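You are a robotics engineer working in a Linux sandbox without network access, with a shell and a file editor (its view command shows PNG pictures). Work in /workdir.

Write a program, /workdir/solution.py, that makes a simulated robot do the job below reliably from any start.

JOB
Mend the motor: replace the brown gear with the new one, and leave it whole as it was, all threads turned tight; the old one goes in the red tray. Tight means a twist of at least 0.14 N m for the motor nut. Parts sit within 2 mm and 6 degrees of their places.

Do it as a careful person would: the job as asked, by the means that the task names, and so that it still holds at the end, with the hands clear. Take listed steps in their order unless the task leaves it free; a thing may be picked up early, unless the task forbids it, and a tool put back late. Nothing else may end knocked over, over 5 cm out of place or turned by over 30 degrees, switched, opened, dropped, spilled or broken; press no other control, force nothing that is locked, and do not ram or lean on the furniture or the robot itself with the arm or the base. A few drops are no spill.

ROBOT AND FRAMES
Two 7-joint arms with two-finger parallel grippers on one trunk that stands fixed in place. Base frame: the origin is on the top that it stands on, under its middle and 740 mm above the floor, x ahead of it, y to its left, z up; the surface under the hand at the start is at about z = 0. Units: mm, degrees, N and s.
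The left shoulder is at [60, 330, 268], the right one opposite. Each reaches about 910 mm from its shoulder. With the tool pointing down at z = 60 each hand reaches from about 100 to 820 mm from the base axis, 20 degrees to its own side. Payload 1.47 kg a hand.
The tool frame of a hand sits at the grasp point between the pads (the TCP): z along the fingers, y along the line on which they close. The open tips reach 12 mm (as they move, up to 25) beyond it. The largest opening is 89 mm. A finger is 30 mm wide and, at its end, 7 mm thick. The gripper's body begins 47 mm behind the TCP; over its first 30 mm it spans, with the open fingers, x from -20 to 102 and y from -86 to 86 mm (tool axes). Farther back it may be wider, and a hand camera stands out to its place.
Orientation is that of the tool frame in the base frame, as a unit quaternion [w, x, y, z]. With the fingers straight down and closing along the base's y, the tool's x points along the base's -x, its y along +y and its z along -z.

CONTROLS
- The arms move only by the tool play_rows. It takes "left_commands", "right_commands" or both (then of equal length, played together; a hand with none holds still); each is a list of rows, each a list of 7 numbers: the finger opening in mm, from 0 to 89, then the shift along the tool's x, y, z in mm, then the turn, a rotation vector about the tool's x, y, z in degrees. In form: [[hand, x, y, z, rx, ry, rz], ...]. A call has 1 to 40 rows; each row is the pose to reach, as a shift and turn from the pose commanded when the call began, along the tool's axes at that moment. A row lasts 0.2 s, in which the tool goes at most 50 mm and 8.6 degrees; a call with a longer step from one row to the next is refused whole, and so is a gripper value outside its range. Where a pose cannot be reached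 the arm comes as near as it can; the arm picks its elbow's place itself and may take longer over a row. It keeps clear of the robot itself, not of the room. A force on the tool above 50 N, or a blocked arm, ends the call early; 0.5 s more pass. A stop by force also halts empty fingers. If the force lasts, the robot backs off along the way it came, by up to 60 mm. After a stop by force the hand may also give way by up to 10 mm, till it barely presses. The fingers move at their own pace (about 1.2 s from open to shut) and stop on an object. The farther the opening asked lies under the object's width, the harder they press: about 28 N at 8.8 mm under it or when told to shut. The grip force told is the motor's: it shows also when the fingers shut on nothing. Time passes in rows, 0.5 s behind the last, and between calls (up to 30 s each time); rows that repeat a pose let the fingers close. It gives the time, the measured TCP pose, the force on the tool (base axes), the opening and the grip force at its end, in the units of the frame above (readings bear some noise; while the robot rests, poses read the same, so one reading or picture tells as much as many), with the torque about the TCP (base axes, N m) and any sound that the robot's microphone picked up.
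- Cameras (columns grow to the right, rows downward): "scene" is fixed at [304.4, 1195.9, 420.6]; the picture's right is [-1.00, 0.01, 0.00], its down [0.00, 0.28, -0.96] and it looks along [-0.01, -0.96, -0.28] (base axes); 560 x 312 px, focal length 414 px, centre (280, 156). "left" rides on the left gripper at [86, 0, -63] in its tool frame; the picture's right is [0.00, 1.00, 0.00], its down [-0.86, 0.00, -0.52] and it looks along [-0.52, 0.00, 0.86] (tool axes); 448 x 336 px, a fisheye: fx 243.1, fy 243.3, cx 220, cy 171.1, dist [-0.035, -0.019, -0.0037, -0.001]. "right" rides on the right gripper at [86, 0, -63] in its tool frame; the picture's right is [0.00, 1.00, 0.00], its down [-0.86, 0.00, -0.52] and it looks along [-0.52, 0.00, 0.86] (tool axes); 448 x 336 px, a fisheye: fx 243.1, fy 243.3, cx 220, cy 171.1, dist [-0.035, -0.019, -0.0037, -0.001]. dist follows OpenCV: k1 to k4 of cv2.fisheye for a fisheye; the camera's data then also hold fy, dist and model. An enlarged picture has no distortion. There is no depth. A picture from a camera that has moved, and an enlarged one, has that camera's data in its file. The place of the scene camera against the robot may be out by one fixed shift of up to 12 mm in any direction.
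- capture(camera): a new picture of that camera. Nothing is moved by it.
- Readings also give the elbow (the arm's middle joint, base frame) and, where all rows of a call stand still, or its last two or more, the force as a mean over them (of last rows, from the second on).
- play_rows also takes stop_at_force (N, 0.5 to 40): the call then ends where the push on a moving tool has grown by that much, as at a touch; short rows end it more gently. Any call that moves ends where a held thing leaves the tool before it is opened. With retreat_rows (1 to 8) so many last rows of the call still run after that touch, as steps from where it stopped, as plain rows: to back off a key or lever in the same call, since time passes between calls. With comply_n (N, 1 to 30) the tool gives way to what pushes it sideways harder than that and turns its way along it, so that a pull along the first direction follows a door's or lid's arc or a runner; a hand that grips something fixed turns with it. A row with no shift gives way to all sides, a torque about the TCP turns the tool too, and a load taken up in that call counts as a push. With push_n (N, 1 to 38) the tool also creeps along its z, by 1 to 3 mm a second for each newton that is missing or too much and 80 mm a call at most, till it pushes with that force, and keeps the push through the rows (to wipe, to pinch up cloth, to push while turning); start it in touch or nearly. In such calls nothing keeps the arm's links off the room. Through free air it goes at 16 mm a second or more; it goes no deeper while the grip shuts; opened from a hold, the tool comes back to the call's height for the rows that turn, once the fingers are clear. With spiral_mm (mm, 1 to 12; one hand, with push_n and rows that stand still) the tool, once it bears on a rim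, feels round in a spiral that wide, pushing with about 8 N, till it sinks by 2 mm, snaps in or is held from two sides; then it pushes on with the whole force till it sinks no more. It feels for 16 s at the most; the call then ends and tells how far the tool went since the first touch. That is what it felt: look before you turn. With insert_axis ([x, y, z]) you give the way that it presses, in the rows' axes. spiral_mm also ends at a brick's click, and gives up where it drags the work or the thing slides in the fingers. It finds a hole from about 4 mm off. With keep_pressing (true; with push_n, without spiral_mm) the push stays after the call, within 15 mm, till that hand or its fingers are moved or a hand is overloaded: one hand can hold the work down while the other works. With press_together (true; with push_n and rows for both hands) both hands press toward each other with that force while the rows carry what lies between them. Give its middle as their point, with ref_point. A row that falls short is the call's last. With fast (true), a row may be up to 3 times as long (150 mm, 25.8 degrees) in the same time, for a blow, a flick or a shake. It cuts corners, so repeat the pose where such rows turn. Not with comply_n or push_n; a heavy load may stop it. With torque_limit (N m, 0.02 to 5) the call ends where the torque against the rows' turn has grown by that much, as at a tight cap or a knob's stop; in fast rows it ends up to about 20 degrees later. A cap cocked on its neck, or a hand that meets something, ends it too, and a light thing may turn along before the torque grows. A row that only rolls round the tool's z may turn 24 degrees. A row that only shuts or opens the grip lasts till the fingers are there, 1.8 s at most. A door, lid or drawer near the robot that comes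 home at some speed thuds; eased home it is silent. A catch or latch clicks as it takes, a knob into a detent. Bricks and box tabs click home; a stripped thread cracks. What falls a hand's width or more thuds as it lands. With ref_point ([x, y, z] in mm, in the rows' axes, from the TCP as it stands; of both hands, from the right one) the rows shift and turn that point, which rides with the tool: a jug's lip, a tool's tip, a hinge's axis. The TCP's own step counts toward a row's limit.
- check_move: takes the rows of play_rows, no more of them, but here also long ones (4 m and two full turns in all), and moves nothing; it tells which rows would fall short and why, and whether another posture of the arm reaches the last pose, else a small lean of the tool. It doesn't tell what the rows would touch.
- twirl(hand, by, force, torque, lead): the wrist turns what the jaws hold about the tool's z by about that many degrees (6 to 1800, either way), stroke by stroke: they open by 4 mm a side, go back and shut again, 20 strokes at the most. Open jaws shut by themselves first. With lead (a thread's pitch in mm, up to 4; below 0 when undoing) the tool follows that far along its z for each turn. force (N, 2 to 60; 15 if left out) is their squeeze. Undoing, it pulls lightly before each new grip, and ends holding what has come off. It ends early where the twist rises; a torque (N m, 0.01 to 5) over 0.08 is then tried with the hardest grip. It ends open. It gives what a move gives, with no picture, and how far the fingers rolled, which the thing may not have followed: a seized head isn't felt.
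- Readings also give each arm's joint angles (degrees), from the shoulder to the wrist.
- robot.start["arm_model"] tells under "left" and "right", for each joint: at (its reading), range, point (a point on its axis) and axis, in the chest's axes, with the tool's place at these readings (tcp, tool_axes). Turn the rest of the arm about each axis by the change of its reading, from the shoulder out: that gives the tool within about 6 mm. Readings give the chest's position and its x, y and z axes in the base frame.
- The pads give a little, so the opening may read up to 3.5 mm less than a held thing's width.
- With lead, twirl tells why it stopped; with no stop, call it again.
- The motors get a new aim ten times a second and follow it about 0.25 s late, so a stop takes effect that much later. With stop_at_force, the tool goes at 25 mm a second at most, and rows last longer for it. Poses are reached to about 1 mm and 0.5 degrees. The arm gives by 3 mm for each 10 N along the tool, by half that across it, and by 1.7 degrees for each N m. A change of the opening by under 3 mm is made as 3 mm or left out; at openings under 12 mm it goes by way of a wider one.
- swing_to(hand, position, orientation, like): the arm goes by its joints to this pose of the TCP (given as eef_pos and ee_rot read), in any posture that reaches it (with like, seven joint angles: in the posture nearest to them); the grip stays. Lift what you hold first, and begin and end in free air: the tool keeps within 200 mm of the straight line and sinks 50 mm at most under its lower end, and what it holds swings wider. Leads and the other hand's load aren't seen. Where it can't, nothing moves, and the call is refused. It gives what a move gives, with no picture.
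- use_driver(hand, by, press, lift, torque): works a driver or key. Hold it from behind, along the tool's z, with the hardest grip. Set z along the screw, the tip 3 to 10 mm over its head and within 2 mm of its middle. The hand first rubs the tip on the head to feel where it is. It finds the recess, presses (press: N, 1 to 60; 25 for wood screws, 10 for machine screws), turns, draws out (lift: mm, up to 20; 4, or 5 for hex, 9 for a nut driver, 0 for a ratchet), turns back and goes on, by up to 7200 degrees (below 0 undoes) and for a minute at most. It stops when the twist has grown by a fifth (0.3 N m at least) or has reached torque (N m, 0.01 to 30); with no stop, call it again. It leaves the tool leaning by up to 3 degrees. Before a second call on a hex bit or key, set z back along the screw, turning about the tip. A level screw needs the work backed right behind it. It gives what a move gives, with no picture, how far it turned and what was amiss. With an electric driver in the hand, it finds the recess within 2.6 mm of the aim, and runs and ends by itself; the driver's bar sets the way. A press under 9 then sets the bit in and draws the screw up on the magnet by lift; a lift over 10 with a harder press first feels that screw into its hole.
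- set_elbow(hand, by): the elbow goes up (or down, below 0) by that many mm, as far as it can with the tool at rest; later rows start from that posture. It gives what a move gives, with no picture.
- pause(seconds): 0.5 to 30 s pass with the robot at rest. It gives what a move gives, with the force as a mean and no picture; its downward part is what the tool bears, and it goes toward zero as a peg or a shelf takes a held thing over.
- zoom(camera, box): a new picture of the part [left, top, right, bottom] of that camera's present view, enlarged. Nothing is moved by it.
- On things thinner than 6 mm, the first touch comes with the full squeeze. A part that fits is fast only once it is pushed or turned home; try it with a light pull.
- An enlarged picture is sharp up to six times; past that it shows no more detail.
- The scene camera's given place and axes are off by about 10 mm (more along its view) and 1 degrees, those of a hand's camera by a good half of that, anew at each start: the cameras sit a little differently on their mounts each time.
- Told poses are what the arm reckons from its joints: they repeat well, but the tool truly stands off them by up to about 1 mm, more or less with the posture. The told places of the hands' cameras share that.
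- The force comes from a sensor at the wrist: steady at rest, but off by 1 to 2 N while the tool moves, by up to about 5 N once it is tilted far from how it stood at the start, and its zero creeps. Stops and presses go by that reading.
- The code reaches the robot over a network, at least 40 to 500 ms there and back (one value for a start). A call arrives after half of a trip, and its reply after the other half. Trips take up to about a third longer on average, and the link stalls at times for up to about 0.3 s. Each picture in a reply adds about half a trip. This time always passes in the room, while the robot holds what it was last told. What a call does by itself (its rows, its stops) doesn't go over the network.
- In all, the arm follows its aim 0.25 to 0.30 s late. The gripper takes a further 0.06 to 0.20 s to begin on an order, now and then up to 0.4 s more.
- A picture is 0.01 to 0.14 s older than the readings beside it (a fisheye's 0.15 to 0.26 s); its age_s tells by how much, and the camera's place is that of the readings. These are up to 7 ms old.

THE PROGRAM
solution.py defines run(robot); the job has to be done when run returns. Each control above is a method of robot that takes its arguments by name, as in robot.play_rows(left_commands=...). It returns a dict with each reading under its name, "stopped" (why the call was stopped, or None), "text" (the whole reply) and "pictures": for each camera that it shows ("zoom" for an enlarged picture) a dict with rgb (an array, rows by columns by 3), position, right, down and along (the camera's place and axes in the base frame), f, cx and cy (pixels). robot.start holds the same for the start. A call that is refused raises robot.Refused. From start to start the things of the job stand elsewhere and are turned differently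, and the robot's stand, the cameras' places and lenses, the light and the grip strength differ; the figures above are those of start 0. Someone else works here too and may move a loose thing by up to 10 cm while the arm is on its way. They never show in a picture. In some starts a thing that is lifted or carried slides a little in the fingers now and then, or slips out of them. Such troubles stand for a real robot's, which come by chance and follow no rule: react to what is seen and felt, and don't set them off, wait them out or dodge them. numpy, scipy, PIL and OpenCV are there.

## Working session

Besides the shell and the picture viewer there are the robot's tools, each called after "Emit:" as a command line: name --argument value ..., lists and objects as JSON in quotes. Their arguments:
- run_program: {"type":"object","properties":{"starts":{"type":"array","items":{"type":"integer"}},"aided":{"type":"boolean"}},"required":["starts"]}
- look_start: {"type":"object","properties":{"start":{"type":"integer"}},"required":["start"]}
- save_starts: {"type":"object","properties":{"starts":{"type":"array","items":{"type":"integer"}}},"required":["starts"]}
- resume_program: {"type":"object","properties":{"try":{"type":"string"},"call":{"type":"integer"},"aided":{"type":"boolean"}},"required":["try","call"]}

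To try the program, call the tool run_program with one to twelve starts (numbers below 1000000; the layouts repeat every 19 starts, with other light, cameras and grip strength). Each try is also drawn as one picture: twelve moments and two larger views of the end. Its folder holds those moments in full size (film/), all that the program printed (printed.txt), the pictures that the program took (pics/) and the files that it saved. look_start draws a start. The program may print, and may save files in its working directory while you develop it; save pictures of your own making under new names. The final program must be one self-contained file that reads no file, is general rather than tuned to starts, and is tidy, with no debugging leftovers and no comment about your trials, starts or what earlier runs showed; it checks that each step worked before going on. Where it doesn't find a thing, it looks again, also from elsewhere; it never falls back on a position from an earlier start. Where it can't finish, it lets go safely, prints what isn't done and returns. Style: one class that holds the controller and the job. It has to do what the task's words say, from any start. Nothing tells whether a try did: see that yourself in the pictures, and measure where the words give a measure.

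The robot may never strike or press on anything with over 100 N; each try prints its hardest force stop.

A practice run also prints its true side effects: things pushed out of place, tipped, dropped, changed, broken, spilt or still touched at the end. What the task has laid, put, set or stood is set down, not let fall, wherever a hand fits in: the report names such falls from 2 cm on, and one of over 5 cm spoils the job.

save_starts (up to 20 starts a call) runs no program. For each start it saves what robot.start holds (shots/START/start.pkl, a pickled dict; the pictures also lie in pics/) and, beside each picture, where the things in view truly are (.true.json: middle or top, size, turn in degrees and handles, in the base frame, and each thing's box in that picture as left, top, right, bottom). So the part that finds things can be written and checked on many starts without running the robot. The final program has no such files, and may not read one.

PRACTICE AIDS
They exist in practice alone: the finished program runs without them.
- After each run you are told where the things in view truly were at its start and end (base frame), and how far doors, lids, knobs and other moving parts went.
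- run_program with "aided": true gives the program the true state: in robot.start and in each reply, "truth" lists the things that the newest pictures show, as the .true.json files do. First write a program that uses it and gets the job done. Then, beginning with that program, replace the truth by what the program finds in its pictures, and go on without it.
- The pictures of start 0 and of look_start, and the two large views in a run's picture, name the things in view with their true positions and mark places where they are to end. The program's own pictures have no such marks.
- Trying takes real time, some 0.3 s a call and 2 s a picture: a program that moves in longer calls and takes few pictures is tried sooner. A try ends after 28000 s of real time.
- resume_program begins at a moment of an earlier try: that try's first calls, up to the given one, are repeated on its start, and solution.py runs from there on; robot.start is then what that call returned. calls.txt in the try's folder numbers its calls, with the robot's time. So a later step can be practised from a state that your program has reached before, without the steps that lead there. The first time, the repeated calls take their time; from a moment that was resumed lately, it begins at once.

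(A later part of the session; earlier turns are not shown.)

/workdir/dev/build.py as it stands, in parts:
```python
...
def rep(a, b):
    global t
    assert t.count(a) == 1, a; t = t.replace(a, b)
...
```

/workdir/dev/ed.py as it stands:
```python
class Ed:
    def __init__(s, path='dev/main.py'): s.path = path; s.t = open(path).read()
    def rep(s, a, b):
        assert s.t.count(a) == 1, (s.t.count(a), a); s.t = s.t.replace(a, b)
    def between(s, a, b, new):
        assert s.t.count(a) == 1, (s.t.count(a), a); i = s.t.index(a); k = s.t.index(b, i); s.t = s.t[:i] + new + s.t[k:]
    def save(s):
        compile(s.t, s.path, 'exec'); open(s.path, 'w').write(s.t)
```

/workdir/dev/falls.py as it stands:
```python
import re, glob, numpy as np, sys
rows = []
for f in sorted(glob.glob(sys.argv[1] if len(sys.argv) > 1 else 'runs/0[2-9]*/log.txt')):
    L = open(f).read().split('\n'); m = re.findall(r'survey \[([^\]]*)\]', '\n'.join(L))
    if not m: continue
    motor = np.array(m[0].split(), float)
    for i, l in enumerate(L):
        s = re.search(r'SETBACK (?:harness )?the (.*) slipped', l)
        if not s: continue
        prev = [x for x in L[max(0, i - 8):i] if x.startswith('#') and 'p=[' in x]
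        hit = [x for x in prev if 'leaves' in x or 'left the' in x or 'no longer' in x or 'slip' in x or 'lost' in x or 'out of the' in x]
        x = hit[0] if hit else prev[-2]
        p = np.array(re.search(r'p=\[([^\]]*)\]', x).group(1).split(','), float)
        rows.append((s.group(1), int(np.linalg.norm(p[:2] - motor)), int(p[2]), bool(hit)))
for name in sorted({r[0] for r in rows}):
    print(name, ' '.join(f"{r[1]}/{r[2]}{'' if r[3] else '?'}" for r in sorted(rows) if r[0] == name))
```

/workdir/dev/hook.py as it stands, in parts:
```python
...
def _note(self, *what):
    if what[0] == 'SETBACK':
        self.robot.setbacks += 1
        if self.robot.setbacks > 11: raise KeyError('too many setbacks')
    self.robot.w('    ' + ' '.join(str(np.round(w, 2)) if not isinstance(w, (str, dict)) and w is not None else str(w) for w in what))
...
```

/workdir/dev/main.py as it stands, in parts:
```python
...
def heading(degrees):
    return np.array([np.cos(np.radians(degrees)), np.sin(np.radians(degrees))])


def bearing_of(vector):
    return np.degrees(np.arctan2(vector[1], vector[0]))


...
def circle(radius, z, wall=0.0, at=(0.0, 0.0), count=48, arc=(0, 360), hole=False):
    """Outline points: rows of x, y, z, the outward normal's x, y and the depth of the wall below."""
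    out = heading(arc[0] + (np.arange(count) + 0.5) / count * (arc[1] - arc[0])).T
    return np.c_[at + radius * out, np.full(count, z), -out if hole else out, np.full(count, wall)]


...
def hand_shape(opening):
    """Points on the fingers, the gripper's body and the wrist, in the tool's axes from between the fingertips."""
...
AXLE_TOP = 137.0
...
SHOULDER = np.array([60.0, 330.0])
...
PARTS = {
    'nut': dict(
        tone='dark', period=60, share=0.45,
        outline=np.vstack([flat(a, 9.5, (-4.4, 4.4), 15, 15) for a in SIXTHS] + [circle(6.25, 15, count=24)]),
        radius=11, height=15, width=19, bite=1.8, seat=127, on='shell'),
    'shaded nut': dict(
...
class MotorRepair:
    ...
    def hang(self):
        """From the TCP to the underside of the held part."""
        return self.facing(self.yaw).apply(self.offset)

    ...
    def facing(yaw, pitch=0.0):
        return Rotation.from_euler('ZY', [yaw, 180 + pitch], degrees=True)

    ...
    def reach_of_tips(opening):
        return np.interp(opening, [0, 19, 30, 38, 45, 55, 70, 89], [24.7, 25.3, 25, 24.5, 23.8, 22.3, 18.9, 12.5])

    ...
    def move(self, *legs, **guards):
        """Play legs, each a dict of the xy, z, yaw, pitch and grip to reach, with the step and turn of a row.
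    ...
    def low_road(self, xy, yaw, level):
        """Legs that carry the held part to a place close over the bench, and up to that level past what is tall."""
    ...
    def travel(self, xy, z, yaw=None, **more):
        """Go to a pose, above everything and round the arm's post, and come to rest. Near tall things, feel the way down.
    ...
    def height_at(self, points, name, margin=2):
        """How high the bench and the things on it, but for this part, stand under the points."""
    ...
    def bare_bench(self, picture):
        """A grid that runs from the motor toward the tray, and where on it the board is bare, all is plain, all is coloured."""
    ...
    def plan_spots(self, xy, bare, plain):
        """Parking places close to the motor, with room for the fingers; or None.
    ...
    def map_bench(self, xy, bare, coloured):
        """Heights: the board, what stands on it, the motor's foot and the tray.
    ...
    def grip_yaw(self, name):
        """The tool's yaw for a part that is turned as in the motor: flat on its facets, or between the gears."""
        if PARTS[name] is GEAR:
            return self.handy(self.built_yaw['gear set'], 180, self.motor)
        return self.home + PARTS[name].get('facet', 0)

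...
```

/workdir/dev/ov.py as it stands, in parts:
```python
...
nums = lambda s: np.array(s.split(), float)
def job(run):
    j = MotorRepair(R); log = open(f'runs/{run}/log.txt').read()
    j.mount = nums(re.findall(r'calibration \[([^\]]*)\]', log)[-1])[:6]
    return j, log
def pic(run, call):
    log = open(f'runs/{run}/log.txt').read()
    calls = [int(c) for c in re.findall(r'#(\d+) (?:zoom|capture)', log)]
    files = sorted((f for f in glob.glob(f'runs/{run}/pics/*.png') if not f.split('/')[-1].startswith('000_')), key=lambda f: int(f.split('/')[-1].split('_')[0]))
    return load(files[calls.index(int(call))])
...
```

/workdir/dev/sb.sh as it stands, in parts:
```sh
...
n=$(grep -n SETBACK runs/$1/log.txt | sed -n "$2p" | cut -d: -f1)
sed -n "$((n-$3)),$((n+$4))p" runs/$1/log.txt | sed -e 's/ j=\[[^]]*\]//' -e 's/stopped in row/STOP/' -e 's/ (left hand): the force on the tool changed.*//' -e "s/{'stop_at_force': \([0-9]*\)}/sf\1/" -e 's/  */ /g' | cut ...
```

```bash
cd /workdir && for f in $(grep -l "stops so far" runs/0[2-5]*/log.txt); do n=$(grep -n "stops so far" $f | head -1 | cut -d: -f1); echo "$(echo $f | cut -d/ -f2): $(sed -n "${n}p" $f | sed -e 's/ j=\[[^]]*\]//; s/  */ /g' | cut -c1-175)"; done | tail -12; n=$(grep -n "proud shell" runs/055_start327/log.txt | cut -d: -f1); sed -n "$((n-6)),$((n))p" runs/055_start327/log.txt | sed -e 's/ j=\[[^]]*\]//; s/  */ /g' | cut -c1-150; grep -B9 "proud bearing 0.13" runs/055_start327/log.txt | sed -e 's/ j=\[[^]]*\]//; s/  */ /g' | cut -c1-130
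```

```text
020_start3: #37 t=111.4 play p=[528.3, 208.6, 109.5] y=-133.8 F=[0.2, 0.1, -0.7] Mz=0.01 w=19.2 stops so far: 1, the hardest at 50 N | stopped in row 14 (left hand): the force on the tool
023_start13: #1 t=427.6 paus {'seconds': 0.5} p=[270.7, 298.1, 160.6] y=33.8 F=[-0.2, 0.1, -0.2] Mz=-0.01 w=28.0 stops so far: 1, the hardest at 60 N
027_start1: #73 t=177.2 play p=[417.8, 302.3, 88.4] y=179.1 F=[0.9, 0.3, 0.1] Mz=-0.03 w=27.5 stops so far: 1 | stopped in row 2 (left hand): the arm was blocked (arm near the robot's bod
028_start1: #75 t=185.2 play p=[577.4, 355.2, 142.4] y=-13.7 F=[0.5, 0.1, 0.3] Mz=0.0 w=29.1 stops so far: 1, the hardest at 50 N | stopped in row 19 (left hand): the force on the tool pa
029_start9: #204 t=412.6 play {'stop_at_force': 3} p=[440.4, 361.3, 63.1] y=-13.9 F=[-1.3, 0.5, 1.0] Mz=-0.06 w=38.4 stops so far: 1, the hardest at 62 N | stopped in row 1 (left hand): t
#433 t=924.0 play p=[263.0, 296.6, 238.1] y=-119.5 F=[-0.2, 0.0, -5.1] Mz=0.01 w=42.4 
#434 t=929.2 play {'stop_at_force': 10} p=[263.1, 296.3, 129.8] y=-119.6 F=[-1.2, 0.9, -0.6] Mz=-0.02 w=42.4 
 lowered -0.14
#435 t=931.6 play p=[262.6, 296.1, 173.6] y=-119.5 F=[-0.1, -0.1, -1.0] Mz=0.0 w=51.2 
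#436 t=933.3 play p=[262.6, 296.1, 171.1] y=-119.5 F=[-0.3, 0.0, -0.9] Mz=0.01 w=22.4 
#437 t=935.8 play {'stop_at_force': 8} p=[263.1, 296.7, 147.2] y=-119.5 F=[-0.2, -0.4, -0.4] Mz=0.01 w=12.0 stopped in row 9 (left hand): the force on
 proud shell -0.02
#393 t=853.3 play p=[263.2, 296.7, 148.6] y=-119.7 F=[-4.6, 2.0, 8.4] Mz=-0.1 w=27.3 
#394 t=856.6 play p=[263.3, 296.7, 139.7] y=-119.5 F=[-0.5, 0.6, 5.7] Mz=-0.13 w=26.8 
#395 t=859.8 play p=[263.4, 296.8, 130.9] y=-119.7 F=[-3.7, 2.0, 8.4] Mz=-0.12 w=26.8 
#396 t=862.6 play p=[263.2, 296.8, 131.9] y=-118.7 F=[0.6, 0.3, -0.3] Mz=0.02 w=27.3 
#397 t=865.8 play p=[263.2, 296.7, 126.5] y=-119.5 F=[-3.1, 2.0, 7.5] Mz=-0.11 w=27.6 
#398 t=866.7 play p=[263.2, 296.7, 126.5] y=-119.2 F=[0.7, 0.1, 0.0] Mz=-0.14 w=27.6 
#399 t=868.9 play p=[263.0, 296.9, 171.9] y=-118.5 F=[-0.1, 0.5, -0.4] Mz=0.01 w=35.6 
#400 t=870.8 play p=[262.1, 296.9, 157.9] y=-118.6 F=[-0.2, -0.1, -0.8] Mz=0.02 w=14.8 
#401 t=873.3 play {'stop_at_force': 8} p=[262.7, 296.8, 134.3] y=-118.6 F=[-0.3, 0.1, -0.3] Mz=0.01 w=14.8 stopped in row 9 (left 
 proud bearing 0.13
```

```bash
cd /workdir && python3 - <<'EOF'
import sys; sys.path.insert(0, 'dev')
from ed import Ed
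e = Ed()
e.between("    def low_road(self, xy, yaw, level):", "    def travel(", '''    def low_road(self, xy, yaw, level):
        """Legs that carry the held part to a place close over the bench, rising up to that level past what is tall."""
        part = PARTS[self.held]
        load = self.offset + circle(part['radius'], 0)[:, :3]
        shape = self.facing(yaw).apply(np.r_[hand_shape(part['width']) + [0, 0, self.reach_of_tips(part['width'])], load])
        shape = shape[shape[:, 2] < self.hang[2] + 100]
        way = np.linspace(self.aim[:2], xy[:2], int(np.linalg.norm(xy[:2] - self.aim[:2]) / 20) + 2)
        under = np.maximum(self.height_at(way[:, None] + shape[:, :2], self.held, margin=20), 30)
        heights = np.minimum((under - shape[:, 2]).max(axis=1) + 12, level)
        legs = []
        for to, z in zip(way[1:], np.maximum(heights[:-1], heights[1:])):
            if not legs or abs(z - legs[-1]['z']) > 1:
                legs += [dict(z=z, step=30), {}, dict(z=z)]
            legs[-1]['xy'] = to
        return legs

''')
e.between("        if self.held and level < 250 and not (short", "        if not (self.move(*legs, {}, {}) and", '''        low = self.held and level < 250 and not (short or past_post or self.pitch)
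        if low and z == level:
            legs = self.low_road(xy, self.yaw, level) + [dict(z=z, step=30), dict(yaw=yaw)]
        elif low:
            legs += [dict(yaw=yaw), *self.low_road(xy, yaw, level), dict(z=z, step=30)]
        else:
            if turning and self.pitch == 0:
                legs.append(dict(yaw=yaw))
            if past_post:
                legs.append(dict(xy=SHOULDER + 210 * heading(bearing_of(halfway)), z=level))
            legs.append(dict(xy=xy, z=level, yaw=yaw, pitch=0.0, **more))
            if level > z and not tight:
                legs += [{}, dict(z=z, step=30)]
''')
e.save()
EOF
cat > dev/t12.py <<'EOF'
import sys; sys.path.insert(0, 'dev')
from ov import *
for run in ('052_start322', '055_start209'):
    j, log = job(run)
    call, motor, tray, home = re.findall(r'#(\d+) capture[^\n]*\n    survey \[([^\]]*)\] \[([^\]]*)\] (\S+)', log)[0]
    j.motor, j.tray, j.home = nums(motor), nums(tray), float(home); j.middle = (j.motor + j.tray[:2]) / 2
    xy, bare, plain, col = j.bare_bench(pic(run, call)); j.spots = j.plan_spots(xy, bare, plain); j.map_bench(xy, bare, col)
    j.lying = {'new gear': np.r_[j.motor + 300 * heading(45) - 33 * heading(-45), 20, 0, 0, 0]}; j.built_yaw = {'gear set': 135}
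    for name in ('nut', 'washer', 'shell', 'bearing', 'retainer', 'brown gear'):
        j.held = name; j.offset = np.array([0, 0, PARTS[name]['bite'] + 25.]); j.yaw = j.grip_yaw(name)
        level = 149 + j.offset[2]; j.aim = np.r_[j.motor, level]; spot = j.spots.get(name, np.r_[j.tray[:2] - 70 * j.ahead, 0])
        print(name, [(int(np.linalg.norm(l['xy'] - j.motor)), int(l['z'] - j.offset[2])) for l in j.low_road(spot, j.yaw, level) if 'xy' in l])
        j.lying[name] = np.r_[spot, 0, 0, 0]
EOF
python3 dev/t12.py
```

```text
nut [(59, 149), (98, 116), (177, 42)]
washer [(78, 149), (117, 115), (136, 43), (253, 42)]
shell [(118, 149), (157, 116), (295, 42)]
bearing [(74, 149), (112, 115), (131, 43), (206, 42)]
retainer [(89, 149), (124, 116), (142, 42)]
brown gear [(77, 149), (115, 116), (135, 74), (231, 42), (367, 44), (405, 42)]
nut [(59, 149), (98, 116), (177, 42)]
washer [(77, 149), (116, 115), (136, 43), (253, 42)]
shell [(119, 149), (159, 116), (278, 42)]
bearing [(74, 149), (112, 115), (131, 43), (205, 42)]
retainer [(89, 149), (124, 116), (142, 42)]
brown gear [(77, 149), (115, 116), (135, 74), (231, 42), (366, 44), (405, 42)]
```

```bash
cd /workdir && sed -i "s/if not legs or abs(z - legs\[-1\]\['z'\]) > 1:/if not legs or abs(z - legs[-1]['z']) > 3:/" dev/main.py && cat dev/main.py dev/hook.py | sed "s/self.robot.setbacks > 11/self.robot.setbacks > 5/" > solution.py
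```

```text
(no output)
```

Emit:
run_program --starts '[332,336,330,327,318]' --aided true

```text
start 332: the program ran to its end; ended at 696 s after 286 calls; force stops 0; side effects: none; picture: runs/062_start332/film.png
truly, at the start (base frame, mm): gear middle [416.0, 426.0, 26.0], turned -135.0 degrees; motor shell middle [227.0, 190.0, 83.0], turned -135.0 degrees; red axle washer middle [227.0, 190.0, 124.0], turned -135.0 degrees; motor nut middle [227.0, 190.0, 134.0], turned -135.0 degrees; red tray top [504.0, 479.0, 16.0], turned -135.0 degrees; hub motor leaflet middle [436.0, 53.0, 133.0], turned -135.0 degrees; motor core middle [227.0, 190.0, 74.0], turned -135.0 degrees; motor parts board middle [373.0, 291.0, 10.0], turned -135.0 degrees; red tray middle [504.0, 479.0, 24.0], turned -135.0 degrees
truly, at the end (base frame, mm): motor shell middle [227.0, 190.0, 83.0], turned -135.0 degrees; red axle washer middle [227.0, 190.0, 124.0], turned -133.0 degrees; motor nut middle [227.0, 190.0, 134.0], turned 30.0 degrees; brown gear middle [504.0, 479.0, 22.0], turned -135.0 degrees; red tray top [504.0, 479.0, 16.0], turned -135.0 degrees; red tray middle [504.0, 479.0, 24.0], turned -135.0 degrees; motor parts board middle [373.0, 291.0, 10.0], turned -135.0 degrees
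The motor is mended.

start 336: the program ran to its end; ended at 595 s after 286 calls; force stops 0; side effects: none; picture: runs/062_start336/film.png
truly, at the start (base frame, mm): gear middle [451.0, 532.0, 26.0], turned -135.0 degrees; motor shell middle [262.0, 296.0, 83.0], turned -135.0 degrees; red axle washer middle [262.0, 296.0, 124.0], turned -135.0 degrees; motor nut middle [262.0, 296.0, 134.0], turned -135.0 degrees; red tray top [539.0, 585.0, 16.0], turned -135.0 degrees; motor parts board middle [409.0, 398.0, 10.0], turned -135.0 degrees; motor core middle [262.0, 296.0, 74.0], turned -135.0 degrees; hub motor leaflet middle [476.0, 167.0, 133.0], turned -136.0 degrees; red tray middle [539.0, 585.0, 24.0], turned -135.0 degrees
truly, at the end (base frame, mm): motor shell middle [262.0, 297.0, 83.0], turned -135.0 degrees; red axle washer middle [262.0, 296.0, 124.0], turned -134.0 degrees; motor nut middle [262.0, 296.0, 134.0], turned 60.0 degrees; brown gear middle [540.0, 584.0, 22.0], turned -135.0 degrees; red tray top [539.0, 585.0, 16.0], turned -135.0 degrees; red tray middle [539.0, 585.0, 24.0], turned -135.0 degrees; motor parts board middle [409.0, 398.0, 10.0], turned -135.0 degrees
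The motor is mended.

start 330: the program ran to its end; ended at 708 s after 289 calls; force stops 0; side effects: none; picture: runs/062_start330/film.png
truly, at the start (base frame, mm): gear middle [451.0, 532.0, 26.0], turned -135.0 degrees; motor shell middle [262.0, 296.0, 83.0], turned -135.0 degrees; red axle washer middle [262.0, 296.0, 124.0], turned -135.0 degrees; motor nut middle [262.0, 296.0, 134.0], turned -135.0 degrees; red tray top [539.0, 585.0, 16.0], turned -135.0 degrees; hub motor leaflet middle [471.0, 155.0, 133.0], turned -135.0 degrees; motor core middle [262.0, 296.0, 74.0], turned -135.0 degrees; motor parts board middle [409.0, 398.0, 10.0], turned -135.0 degrees
truly, at the end (base frame, mm): motor shell middle [263.0, 296.0, 83.0], turned -135.0 degrees; red axle washer middle [263.0, 296.0, 124.0], turned -136.0 degrees; motor nut middle [262.0, 296.0, 134.0], turned 59.0 degrees; brown gear middle [539.0, 584.0, 22.0], turned -135.0 degrees; red tray top [539.0, 585.0, 16.0], turned -135.0 degrees; red tray middle [539.0, 585.0, 24.0], turned -135.0 degrees; motor parts board middle [409.0, 397.0, 10.0], turned -135.0 degrees
The motor is mended.

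start 327: the program ran to its end; ended at 678 s after 300 calls; force stops 0; side effects: none; picture: runs/062_start327/film.png
truly, at the start (base frame, mm): gear middle [451.0, 532.0, 26.0], turned -135.0 degrees; motor shell middle [262.0, 296.0, 83.0], turned -135.0 degrees; red axle washer middle [262.0, 296.0, 124.0], turned -135.0 degrees; motor nut middle [262.0, 296.0, 134.0], turned -135.0 degrees; red tray top [540.0, 585.0, 16.0], turned -135.0 degrees; hub motor leaflet middle [412.0, 98.0, 133.0], turned -135.0 degrees; motor parts board middle [409.0, 397.0, 10.0], turned -135.0 degrees; red tray middle [540.0, 585.0, 24.0], turned -135.0 degrees; motor core middle [262.0, 296.0, 74.0], turned -135.0 degrees
truly, at the end (base frame, mm): motor shell middle [263.0, 296.0, 83.0], turned -135.0 degrees; red axle washer middle [262.0, 297.0, 124.0], turned -135.0 degrees; motor nut middle [262.0, 296.0, 134.0], turned -2.0 degrees; brown gear middle [541.0, 584.0, 22.0], turned -135.0 degrees; red tray top [540.0, 585.0, 16.0], turned -135.0 degrees; red tray middle [540.0, 585.0, 24.0], turned -135.0 degrees; motor parts board middle [409.0, 397.0, 10.0], turned -135.0 degrees
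Setback: the nut could not be gripped
The motor is mended.

start 318: the program ran to its end; ended at 697 s after 336 calls; force stops 1, the hardest at 50 N; side effects: none; picture: runs/062_start318/film.png
truly, at the start (base frame, mm): gear middle [416.0, 426.0, 26.0], turned -135.0 degrees; motor shell middle [227.0, 190.0, 83.0], turned -135.0 degrees; red axle washer middle [227.0, 190.0, 124.0], turned -135.0 degrees; motor nut middle [227.0, 190.0, 134.0], turned -135.0 degrees; red tray top [504.0, 479.0, 16.0], turned -135.0 degrees; hub motor leaflet middle [438.0, 44.0, 133.0], turned -136.0 degrees; red tray middle [504.0, 479.0, 24.0], turned -135.0 degrees; motor parts board middle [373.0, 291.0, 10.0], turned -135.0 degrees; motor core middle [227.0, 190.0, 74.0], turned -135.0 degrees
truly, at the end (base frame, mm): motor shell middle [226.0, 190.0, 83.0], turned -134.0 degrees; red axle washer middle [226.0, 190.0, 124.0], turned -135.0 degrees; motor nut middle [227.0, 190.0, 134.0], turned 30.0 degrees; brown gear middle [505.0, 478.0, 22.0], turned -134.0 degrees; red tray top [504.0, 478.0, 16.0], turned -135.0 degrees; red tray middle [504.0, 478.0, 24.0], turned -135.0 degrees; motor parts board middle [373.0, 291.0, 10.0], turned -135.0 degrees
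Setback: the shell was stuck
Setback: the bearing slipped out of the fingers
Setback: the washer did not sit in its place
The motor is mended.
```

```bash
cd /workdir && cp dev/final_v4.py solution.py; python3 dev/falls.py 'runs/062*/log.txt'; for f in $(grep -l "stops so far" runs/062*/log.txt); do n=$(grep -n "stops so far" $f | head -1 | cut -d: -f1); sed -n "$((n-3)),$((n+1))p" $f | sed -e 's/ j=\[[^]]*\]//; s/  */ /g' | cut -c1-220; done; grep -h "proud bearing" runs/062*/log.txt | tr '\n' ' '
```

```text
bearing 1/160
#71 t=163.2 play p=[227.1, 189.6, 182.3] y=-119.1 F=[-0.4, 0.0, 0.0] Mz=-0.01 w=54.5 
#72 t=166.2 play {'stop_at_force': 5} p=[227.3, 189.5, 129.9] y=-119.1 F=[-0.4, 0.0, 0.2] Mz=0.01 w=54.5 
#73 t=168.2 play p=[226.9, 189.7, 129.5] y=-119.1 F=[-1.5, 1.0, 1.4] Mz=0.02 w=42.5 
#74 t=169.6 play {'stop_at_force': 14} p=[227.0, 189.8, 141.8] y=-119.1 F=[-0.4, 0.0, 0.0] Mz=0.0 w=44.0 stops so far: 1, the hardest at 50 N | stopped in row 4 (left hand): the force on the tool passed its limit at 50 N
#75 t=170.7 play {'stop_at_force': 6} p=[226.9, 189.9, 141.8] y=-119.1 F=[-1.4, 0.6, 0.4] Mz=-0.02 w=42.0 stops so far: 1, the hardest at 50 N | stopped in row 2 (left hand): the force on the tool changed by as much as w
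    proud bearing -0.17     proud bearing 0.13     proud bearing 0.13     proud bearing 0.03     proud bearing -0.37 
```

```bash
cd /workdir; f=runs/062_start318/log.txt; c() { sed -e 's/ j=\[[^]]*\]//; s/  */ /g; s/stops so far: 1, the hardest at 50 N//; s/ (left hand): the force on the tool changed.*//' | cut -c1-165; }; n=$(grep -n "shell was stuck" $f | cut -d: -f1); sed -n "$((n+1)),$((n+9))p" $f | c; echo ...; n=$(grep -n "washer did not sit" $f | cut -d: -f1); sed -n "$((n-14)),$((n+4))p" $f | c
```

```text
#77 t=174.4 play p=[227.1, 190.1, 209.4] y=-119.1 F=[-0.2, 0.3, 0.1] Mz=0.0 w=52.0 
#78 zoom 
 fit shell loose=0 share=0.22 [ 229. 194.61 56.3 -136.25 0. 0. ] [ 2.09 4.68 0. -1.22 0. 0. ]
 fit shell loose=1 share=1.00 [ 226.66 189.49 44.16 -135.34 0.02 0.13] [ -0.25 -0.44 -12.14 -0.31 0.02 0.13]
#79 t=176.2 play p=[226.7, 190.5, 196.8] y=-119.5 F=[-0.4, 0.2, 0.0] Mz=0.0 w=52.0 
#80 zoom 
 fit shell loose=0 share=1.00 [ 227.11 189.14 44.16 -135.32 0. 0. ] [ 0.45 -0.35 0. 0.02 0. 0. ]
 fit shell loose=1 share=1.00 [ 226.89 189.11 44.12 -135.35 -0.01 0.16] [ 0.23 -0.38 -0.04 -0.01 -0.03 0.03]
#81 t=177.8 play p=[227.6, 189.2, 196.9] y=-119.5 F=[-0.2, 0.2, -0.2] Mz=0.0 w=54.8 
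...
#258 zoom 
 fit washer loose=0 share=0.82 [ 217.32 164.66 156.4 -133.85 0. 0. ] [0.29 0.37 0. 0. 0. 0. ]
 fit washer loose=1 share=0.82 [ 217.22 164.43 156.15 -133.85 -0.3 0.45] [ 0.19 0.14 -0.25 0. -0.3 0.45]
 offset [ 0.55 0.13 25.5 ] [ 0.1 -0. 25.5] 0.0
#259 t=512.2 play p=[226.4, 188.5, 181.9] y=-111.3 F=[-0.4, 0.1, 0.2] Mz=0.0 w=23.2 
#260 t=514.3 play {'stop_at_force': 10} p=[226.7, 188.5, 160.2] y=-111.5 F=[-0.3, 0.1, 0.0] Mz=0.01 w=23.2  | stopped in row 8
 lowered 12.7
#261 t=532.2 play {'push_n': 8, 'spiral_mm': 3} p=[225.7, 189.6, 147.3] y=-112.4 F=[10.1, -9.7, 3.5] Mz=0.0 w=23.2 the left tool went since the first touch: [-1.0, 0
 lowered -0.2
#262 t=534.3 play p=[222.1, 194.0, 186.7] y=-111.9 F=[-0.1, 0.2, 0.1] Mz=0.0 w=32.5 
#263 t=535.8 play p=[222.7, 193.7, 170.2] y=-111.9 F=[-0.4, 0.0, 0.3] Mz=-0.01 w=15.2 
#264 t=537.5 play {'stop_at_force': 8} p=[223.4, 193.5, 161.6] y=-111.9 F=[-0.7, 1.2, 2.6] Mz=0.01 w=15.2  | stopped in row 5
 proud washer 9.43
#265 t=538.3 play p=[222.6, 193.8, 177.2] y=-111.9 F=[-0.5, 0.0, 0.3] Mz=0.0 w=15.2 
 SETBACK the washer did not sit in its place
#266 t=539.8 play p=[222.9, 193.1, 211.3] y=-111.9 F=[-0.4, 0.1, -0.1] Mz=0.0 w=15.2 
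#267 t=540.7 swin {'position': [223.4, 193.5, 211.42631578947368]} p=[222.9, 193.1, 211.1] y=-111.9 F=[-0.4, 0.2, 0.0] Mz=0.01 w=15.2 
#268 t=541.9 play p=[226.8, 189.5, 211.0] y=-111.3 F=[-0.4, 0.2, 0.2] Mz=0.01 w=33.2 
#269 zoom gear [207.0, 209.0, 81.0] y-133.0 t0; motor shell [227.0, 190.0, 83.0] y-134.0 t0; red axle washer [227.0, 190.0, 125.0] y-135.0 t0
```

```bash
cd /workdir && python3 - <<'EOF'
import sys; sys.path.insert(0, 'dev')
from ed import Ed
e = Ed()
e.rep("""        self.move(dict(xy=place, grip=opening), {}, dict(z=min(self.aim[2], top + 24), step=15))
""", """        if self.drifted:
            self.travel(place, AXLE_TOP + 40)
        self.move(dict(xy=place, grip=opening), {}, dict(z=min(self.aim[2], top + 24), step=15))
""")
e.save()
EOF
cp dev/main.py dev/main_v11.py && python3 dev/build.py && cp solution.py dev/final_v5.py && md5sum solution.py && sed -n '/def low_road/,/def move_right/p' solution.py
```

```text
1179 lines; longest 134 ; over 135: 0
ac971325cb8adf748c14e3e0138e1506  solution.py
    def low_road(self, xy, yaw, level):
        """Legs that carry the held part to a place close over the bench, rising up to that level past what is tall."""
        part = PARTS[self.held]
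        load = self.offset + circle(part['radius'], 0)[:, :3]
        shape = self.facing(yaw).apply(np.r_[hand_shape(part['width']) + [0, 0, self.reach_of_tips(part['width'])], load])
        shape = shape[shape[:, 2] < self.hang[2] + 100]
        way = np.linspace(self.aim[:2], xy[:2], int(np.linalg.norm(xy[:2] - self.aim[:2]) / 20) + 2)
        under = np.maximum(self.height_at(way[:, None] + shape[:, :2], self.held, margin=20), 30)
        heights = np.minimum((under - shape[:, 2]).max(axis=1) + 12, level)
        legs = []
        for to, z in zip(way[1:], np.maximum(heights[:-1], heights[1:])):
            if not legs or abs(z - legs[-1]['z']) > 3:
                legs += [dict(z=z, step=30), {}, dict(z=z)]
            legs[-1]['xy'] = to
        return legs

    def travel(self, xy, z, yaw=None, **more):
        """Go to a pose, above everything and round the arm's post, and come to rest. Near tall things, feel the way down.

        Where the way is open a part is carried low, and the hand turns at the higher end.
        """
        yaw = self.yaw if yaw is None else yaw
        turning, tight = abs(yaw - self.yaw) > 35, self.walled(xy, 60)
        short, halfway = np.linalg.norm(xy[:2] - self.aim[:2]) < 45, (xy[:2] + self.aim[:2]) / 2 - SHOULDER
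        past_post = not short and np.linalg.norm(halfway) < 165
        level = AXLE_TOP + 12 + (-self.hang[2] if self.held else 25)
        if tight or turning and (self.walled(xy, 90) or self.walled(self.aim, 90)):
            level = 250
        if short and not self.drifted and not turning:
            level = min(level, self.aim[2])
        level = max(level, z)
        legs = [dict(z=level, step=30), {}] if self.aim[2] < level - 1 else []
        if self.drifted:
            self.move(*legs, {})
            with contextlib.suppress(self.robot.Refused):
                self.swing(*self.aim, self.yaw, self.pitch, like=list(self.now['left_joint angles']))
            legs = []
        low = self.held and level < 250 and not (short or past_post or self.pitch)
        if low and z == level:
            legs = self.low_road(xy, self.yaw, level) + [dict(z=z, step=30), dict(yaw=yaw)]
        elif low:
            legs += [dict(yaw=yaw), *self.low_road(xy, yaw, level), dict(z=z, step=30)]
        else:
            if turning and self.pitch == 0:
                legs.append(dict(yaw=yaw))
            if past_post:
                legs.append(dict(xy=SHOULDER + 210 * heading(bearing_of(halfway)), z=level))
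            legs.append(dict(xy=xy, z=level, yaw=yaw, pitch=0.0, **more))
            if level > z and not tight:
                legs += [{}, dict(z=z, step=30)]
        if not (self.move(*legs, {}, {}) and (self.aim[2] < z + 1 or self.move(dict(z=z, step=5), {}, stop_at_force=4))):
            self.blocked.append(yaw)
            raise RuntimeError('the arm was stopped on its way')
        self.drifted = np.linalg.norm(self.aim - self.tcp) > 1.8

    def move_right(self, grip, shift=(0, 0, 0), roll=0):
```

Emit:
run_program --starts '[340,341,342,343,344,345,346,347,348,349]'

```text
start 340: the program ran to its end; ended at 663 s after 293 calls; force stops 0; side effects: none; picture: runs/063_start340/film.png
truly, at the start (base frame, mm): gear middle [416.0, 496.0, 26.0], turned -135.0 degrees; motor shell middle [227.0, 261.0, 83.0], turned -135.0 degrees; red axle washer middle [227.0, 261.0, 124.0], turned -135.0 degrees; motor nut middle [227.0, 261.0, 134.0], turned -135.0 degrees; red tray top [504.0, 549.0, 16.0], turned -135.0 degrees; hub motor leaflet middle [458.0, 135.0, 133.0], turned -134.0 degrees; motor parts board middle [373.0, 362.0, 10.0], turned -135.0 degrees; motor core middle [227.0, 261.0, 74.0], turned -135.0 degrees; red tray middle [504.0, 549.0, 24.0], turned -135.0 degrees
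truly, at the end (base frame, mm): motor shell middle [227.0, 261.0, 83.0], turned -135.0 degrees; red axle washer middle [227.0, 261.0, 124.0], turned -135.0 degrees; motor nut middle [227.0, 261.0, 134.0], turned 43.0 degrees; brown gear middle [506.0, 550.0, 22.0], turned -135.0 degrees; red tray top [504.0, 550.0, 16.0], turned -135.0 degrees; red tray middle [504.0, 550.0, 24.0], turned -135.0 degrees; motor parts board middle [373.0, 362.0, 10.0], turned -135.0 degrees
The motor is mended.

start 341: the program ran to its end; ended at 618 s after 311 calls; force stops 0; side effects: none; picture: runs/063_start341/film.png
truly, at the start (base frame, mm): gear middle [416.0, 426.0, 26.0], turned -135.0 degrees; motor shell middle [227.0, 190.0, 83.0], turned -135.0 degrees; red axle washer middle [227.0, 190.0, 124.0], turned -135.0 degrees; motor nut middle [227.0, 190.0, 134.0], turned -135.0 degrees; red tray top [504.0, 479.0, 16.0], turned -135.0 degrees; hub motor leaflet middle [441.0, 39.0, 133.0], turned -137.0 degrees; red tray middle [504.0, 479.0, 24.0], turned -135.0 degrees; motor core middle [227.0, 190.0, 74.0], turned -135.0 degrees; motor parts board middle [373.0, 291.0, 10.0], turned -135.0 degrees; red plug middle [665.0, 232.0, 6.0], turned 45.0 degrees
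truly, at the end (base frame, mm): motor shell middle [228.0, 191.0, 83.0], turned -135.0 degrees; red axle washer middle [228.0, 191.0, 124.0], turned -133.0 degrees; motor nut middle [227.0, 191.0, 134.0], turned 29.0 degrees; brown gear middle [506.0, 480.0, 22.0], turned -135.0 degrees; red tray top [504.0, 479.0, 16.0], turned -135.0 degrees; red tray middle [504.0, 479.0, 24.0], turned -135.0 degrees; motor parts board middle [373.0, 292.0, 10.0], turned -135.0 degrees
Setback: the shell slipped out of the fingers
The motor is mended.

start 342: the program ran to its end; ended at 731 s after 359 calls; force stops 0; side effects: none; picture: runs/063_start342/film.png
truly, at the start (base frame, mm): gear middle [416.0, 497.0, 26.0], turned -135.0 degrees; motor shell middle [227.0, 261.0, 83.0], turned -135.0 degrees; red axle washer middle [227.0, 261.0, 124.0], turned -135.0 degrees; motor nut middle [227.0, 261.0, 134.0], turned -135.0 degrees; red tray top [504.0, 550.0, 16.0], turned -135.0 degrees; hub motor leaflet middle [363.0, 42.0, 133.0], turned -134.0 degrees; motor core middle [227.0, 261.0, 74.0], turned -135.0 degrees; motor parts board middle [373.0, 362.0, 10.0], turned -135.0 degrees
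truly, at the end (base frame, mm): motor shell middle [227.0, 261.0, 83.0], turned -135.0 degrees; red axle washer middle [227.0, 261.0, 124.0], turned 139.0 degrees; motor nut middle [227.0, 261.0, 134.0], turned 48.0 degrees; brown gear middle [506.0, 550.0, 22.0], turned -135.0 degrees; red tray top [504.0, 550.0, 16.0], turned -135.0 degrees; red tray middle [504.0, 550.0, 24.0], turned -135.0 degrees; motor parts board middle [373.0, 362.0, 10.0], turned -135.0 degrees; hub motor leaflet middle [363.0, 42.0, 133.0], turned -134.0 degrees
Setback: the washer slipped out of the fingers
Setback: the washer slipped out of the fingers
Setback: the washer could not be gripped
Setback: the washer could not be gripped
Setback: the washer had to be laid flat
Setback: the nut has shifted in the fingers
The motor is mended.

start 343: the program ran to its end; ended at 660 s after 294 calls; force stops 0; side effects: none; picture: runs/063_start343/film.png
truly, at the start (base frame, mm): gear middle [416.0, 426.0, 26.0], turned -135.0 degrees; motor shell middle [227.0, 190.0, 83.0], turned -135.0 degrees; red axle washer middle [227.0, 190.0, 124.0], turned -135.0 degrees; motor nut middle [227.0, 190.0, 134.0], turned -135.0 degrees; red tray top [504.0, 479.0, 16.0], turned -135.0 degrees; hub motor leaflet middle [441.0, 59.0, 133.0], turned -134.0 degrees; red tray middle [504.0, 479.0, 24.0], turned -135.0 degrees; motor core middle [227.0, 190.0, 74.0], turned -135.0 degrees
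truly, at the end (base frame, mm): motor shell middle [228.0, 190.0, 83.0], turned -135.0 degrees; red axle washer middle [228.0, 190.0, 124.0], turned -135.0 degrees; motor nut middle [227.0, 190.0, 134.0], turned 28.0 degrees; brown gear middle [506.0, 479.0, 22.0], turned -135.0 degrees; red tray top [504.0, 479.0, 16.0], turned -135.0 degrees; red tray middle [504.0, 479.0, 24.0], turned -135.0 degrees; motor parts board middle [374.0, 291.0, 10.0], turned -135.0 degrees
The motor is mended.

start 344: the program ran to its end; ended at 698 s after 342 calls; force stops 0; side effects: none; picture: runs/063_start344/film.png
truly, at the start (base frame, mm): gear middle [416.0, 426.0, 26.0], turned -135.0 degrees; motor shell middle [227.0, 190.0, 83.0], turned -135.0 degrees; red axle washer middle [227.0, 190.0, 124.0], turned -135.0 degrees; motor nut middle [227.0, 190.0, 134.0], turned -135.0 degrees; red tray top [504.0, 479.0, 16.0], turned -135.0 degrees; hub motor leaflet middle [435.0, 56.0, 133.0], turned -135.0 degrees; motor core middle [227.0, 190.0, 74.0], turned -135.0 degrees; motor parts board middle [373.0, 291.0, 10.0], turned -135.0 degrees; red tray middle [504.0, 479.0, 24.0], turned -135.0 degrees
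truly, at the end (base frame, mm): motor shell middle [228.0, 189.0, 83.0], turned -135.0 degrees; red axle washer middle [228.0, 190.0, 124.0], turned -158.0 degrees; motor nut middle [227.0, 189.0, 134.0], turned 28.0 degrees; brown gear middle [505.0, 478.0, 22.0], turned -135.0 degrees; red tray top [504.0, 478.0, 16.0], turned -135.0 degrees; red tray middle [504.0, 478.0, 24.0], turned -135.0 degrees; motor parts board middle [374.0, 291.0, 10.0], turned -135.0 degrees
Setback: the shell slipped out of the fingers
Setback: the washer slipped out of the fingers
Setback: the washer could not be gripped
Setback: the nut has shifted in the fingers
The motor is mended.

start 345: the program ran to its end; ended at 624 s after 291 calls; force stops 0; side effects: none; picture: runs/063_start345/film.png
truly, at the start (base frame, mm): gear middle [416.0, 426.0, 26.0], turned -135.0 degrees; motor shell middle [227.0, 190.0, 83.0], turned -135.0 degrees; red axle washer middle [227.0, 190.0, 124.0], turned -135.0 degrees; motor nut middle [227.0, 190.0, 134.0], turned -135.0 degrees; red tray top [504.0, 479.0, 16.0], turned -135.0 degrees; hub motor leaflet middle [446.0, 44.0, 133.0], turned -134.0 degrees; red tray middle [504.0, 479.0, 24.0], turned -135.0 degrees; motor parts board middle [373.0, 291.0, 10.0], turned -135.0 degrees; motor core middle [227.0, 190.0, 74.0], turned -135.0 degrees
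truly, at the end (base frame, mm): motor shell middle [227.0, 190.0, 83.0], turned -135.0 degrees; red axle washer middle [227.0, 190.0, 124.0], turned -135.0 degrees; motor nut middle [227.0, 190.0, 134.0], turned 28.0 degrees; brown gear middle [505.0, 478.0, 22.0], turned -135.0 degrees; red tray top [504.0, 479.0, 16.0], turned -135.0 degrees; red tray middle [504.0, 479.0, 24.0], turned -135.0 degrees; motor parts board middle [373.0, 291.0, 10.0], turned -135.0 degrees
The motor is mended.

start 346: the program ran to its end; ended at 683 s after 329 calls; force stops 0; side effects: none; picture: runs/063_start346/film.png
truly, at the start (base frame, mm): gear middle [451.0, 532.0, 26.0], turned -135.0 degrees; motor shell middle [262.0, 296.0, 83.0], turned -135.0 degrees; red axle washer middle [262.0, 296.0, 124.0], turned -135.0 degrees; motor nut middle [262.0, 296.0, 134.0], turned -135.0 degrees; red tray top [540.0, 585.0, 16.0], turned -135.0 degrees; hub motor leaflet middle [412.0, 98.0, 133.0], turned -135.0 degrees; motor parts board middle [409.0, 397.0, 10.0], turned -135.0 degrees; red tray middle [540.0, 585.0, 24.0], turned -135.0 degrees; motor core middle [262.0, 296.0, 74.0], turned -135.0 degrees
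truly, at the end (base frame, mm): motor shell middle [263.0, 296.0, 83.0], turned -134.0 degrees; red axle washer middle [263.0, 296.0, 124.0], turned -135.0 degrees; motor nut middle [263.0, 296.0, 134.0], turned 60.0 degrees; brown gear middle [540.0, 584.0, 22.0], turned -136.0 degrees; red tray top [540.0, 585.0, 16.0], turned -135.0 degrees; red tray middle [540.0, 585.0, 24.0], turned -135.0 degrees; motor parts board middle [409.0, 397.0, 10.0], turned -135.0 degrees
Setback: the shell slipped out of the fingers
Setback: the retainer slipped out of the fingers
Setback: the bearing could not be gripped
The motor is mended.

start 347: the program ran to its end; ended at 609 s after 290 calls; force stops 0; side effects: none; picture: runs/063_start347/film.png
truly, at the start (base frame, mm): gear middle [486.0, 426.0, 26.0], turned -135.0 degrees; motor shell middle [298.0, 190.0, 83.0], turned -135.0 degrees; red axle washer middle [298.0, 190.0, 124.0], turned -135.0 degrees; motor nut middle [298.0, 190.0, 134.0], turned -135.0 degrees; red tray top [575.0, 479.0, 16.0], turned -135.0 degrees; hub motor leaflet middle [501.0, 34.0, 133.0], turned -135.0 degrees; motor core middle [298.0, 190.0, 74.0], turned -135.0 degrees; motor parts board middle [444.0, 292.0, 10.0], turned -135.0 degrees; red tray middle [575.0, 479.0, 24.0], turned -135.0 degrees
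truly, at the end (base frame, mm): motor shell middle [298.0, 190.0, 83.0], turned -135.0 degrees; red axle washer middle [298.0, 190.0, 124.0], turned -134.0 degrees; motor nut middle [298.0, 190.0, 134.0], turned 39.0 degrees; brown gear middle [575.0, 479.0, 22.0], turned -135.0 degrees; red tray top [575.0, 479.0, 16.0], turned -135.0 degrees; red tray middle [575.0, 479.0, 24.0], turned -135.0 degrees; motor parts board middle [444.0, 291.0, 10.0], turned -135.0 degrees
The motor is mended.

start 348: the program ran to its end; ended at 723 s after 334 calls; force stops 0; side effects: none; picture: runs/063_start348/film.png
truly, at the start (base frame, mm): gear middle [451.0, 532.0, 26.0], turned -135.0 degrees; motor shell middle [262.0, 296.0, 83.0], turned -135.0 degrees; red axle washer middle [262.0, 296.0, 124.0], turned -135.0 degrees; motor nut middle [262.0, 296.0, 134.0], turned -135.0 degrees; red tray top [539.0, 585.0, 16.0], turned -135.0 degrees; hub motor leaflet middle [486.0, 171.0, 133.0], turned -135.0 degrees; motor parts board middle [409.0, 398.0, 10.0], turned -135.0 degrees; motor core middle [262.0, 296.0, 74.0], turned -135.0 degrees; red tray middle [539.0, 585.0, 24.0], turned -135.0 degrees
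truly, at the end (base frame, mm): motor shell middle [262.0, 296.0, 83.0], turned -135.0 degrees; red axle washer middle [262.0, 296.0, 124.0], turned -111.0 degrees; motor nut middle [262.0, 296.0, 134.0], turned 60.0 degrees; brown gear middle [540.0, 585.0, 22.0], turned -135.0 degrees; red tray top [539.0, 585.0, 16.0], turned -135.0 degrees; red tray middle [539.0, 585.0, 24.0], turned -135.0 degrees; motor parts board middle [409.0, 397.0, 10.0], turned -135.0 degrees
Setback: the washer slipped out of the fingers
Setback: the washer slipped out of the fingers
Setback: the bearing could not be gripped
The motor is mended.

start 349: the program ran to its end; ended at 679 s after 295 calls; force stops 0; side effects: none; picture: runs/063_start349/film.png
truly, at the start (base frame, mm): gear middle [451.0, 532.0, 26.0], turned -135.0 degrees; motor shell middle [262.0, 296.0, 83.0], turned -135.0 degrees; red axle washer middle [262.0, 296.0, 124.0], turned -135.0 degrees; motor nut middle [262.0, 296.0, 134.0], turned -135.0 degrees; red tray top [539.0, 585.0, 16.0], turned -135.0 degrees; motor parts board middle [409.0, 398.0, 10.0], turned -135.0 degrees; hub motor leaflet middle [471.0, 155.0, 133.0], turned -135.0 degrees; red tray middle [539.0, 585.0, 24.0], turned -135.0 degrees; motor core middle [262.0, 296.0, 74.0], turned -135.0 degrees
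truly, at the end (base frame, mm): motor shell middle [263.0, 296.0, 83.0], turned -135.0 degrees; red axle washer middle [263.0, 296.0, 124.0], turned -135.0 degrees; motor nut middle [263.0, 296.0, 134.0], turned 59.0 degrees; brown gear middle [540.0, 585.0, 22.0], turned -135.0 degrees; red tray top [540.0, 585.0, 16.0], turned -135.0 degrees; red tray middle [540.0, 585.0, 24.0], turned -135.0 degrees; motor parts board middle [409.0, 398.0, 10.0], turned -135.0 degrees
The motor is mended.
```

```bash
cd /workdir && md5sum solution.py dev/final_v5.py && wc -l solution.py && ls runs | tail -15 && grep -n "open(\|truth\|pickle\|imwrite\|\.save(" solution.py
```

```text
ac971325cb8adf748c14e3e0138e1506  solution.py
ac971325cb8adf748c14e3e0138e1506  dev/final_v5.py
1178 solution.py
062_start318
062_start327
062_start330
062_start332
062_start336
063_start340
063_start341
063_start342
063_start343
063_start344
063_start345
063_start346
063_start347
063_start348
063_start349
```

```bash
cd /workdir && for d in runs/063_*; do echo "== $d"; ls $d | tr '\n' ' '; echo; tail -25 $d/printed.txt; done
```

```text
== runs/063_start340
calls.txt film film.png pics printed.txt solution.py 
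The motor is mended.
== runs/063_start341
calls.txt film film.png pics printed.txt solution.py 
Setback: the shell slipped out of the fingers
The motor is mended.
== runs/063_start342
calls.txt film film.png pics printed.txt solution.py 
Setback: the washer slipped out of the fingers
Setback: the washer slipped out of the fingers
Setback: the washer could not be gripped
Setback: the washer could not be gripped
Setback: the washer had to be laid flat
Setback: the nut has shifted in the fingers
The motor is mended.
== runs/063_start343
calls.txt film film.png pics printed.txt solution.py 
The motor is mended.
== runs/063_start344
calls.txt film film.png pics printed.txt solution.py 
Setback: the shell slipped out of the fingers
Setback: the washer slipped out of the fingers
Setback: the washer could not be gripped
Setback: the nut has shifted in the fingers
The motor is mended.
== runs/063_start345
calls.txt film film.png pics printed.txt solution.py 
The motor is mended.
== runs/063_start346
calls.txt film film.png pics printed.txt solution.py 
Setback: the shell slipped out of the fingers
Setback: the retainer slipped out of the fingers
Setback: the bearing could not be gripped
The motor is mended.
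== runs/063_start347
calls.txt film film.png pics printed.txt solution.py 
The motor is mended.
== runs/063_start348
calls.txt film film.png pics printed.txt solution.py 
Setback: the washer slipped out of the fingers
Setback: the washer slipped out of the fingers
Setback: the bearing could not be gripped
The motor is mended.
== runs/063_start349
calls.txt film film.png pics printed.txt solution.py 
The motor is mended.
```

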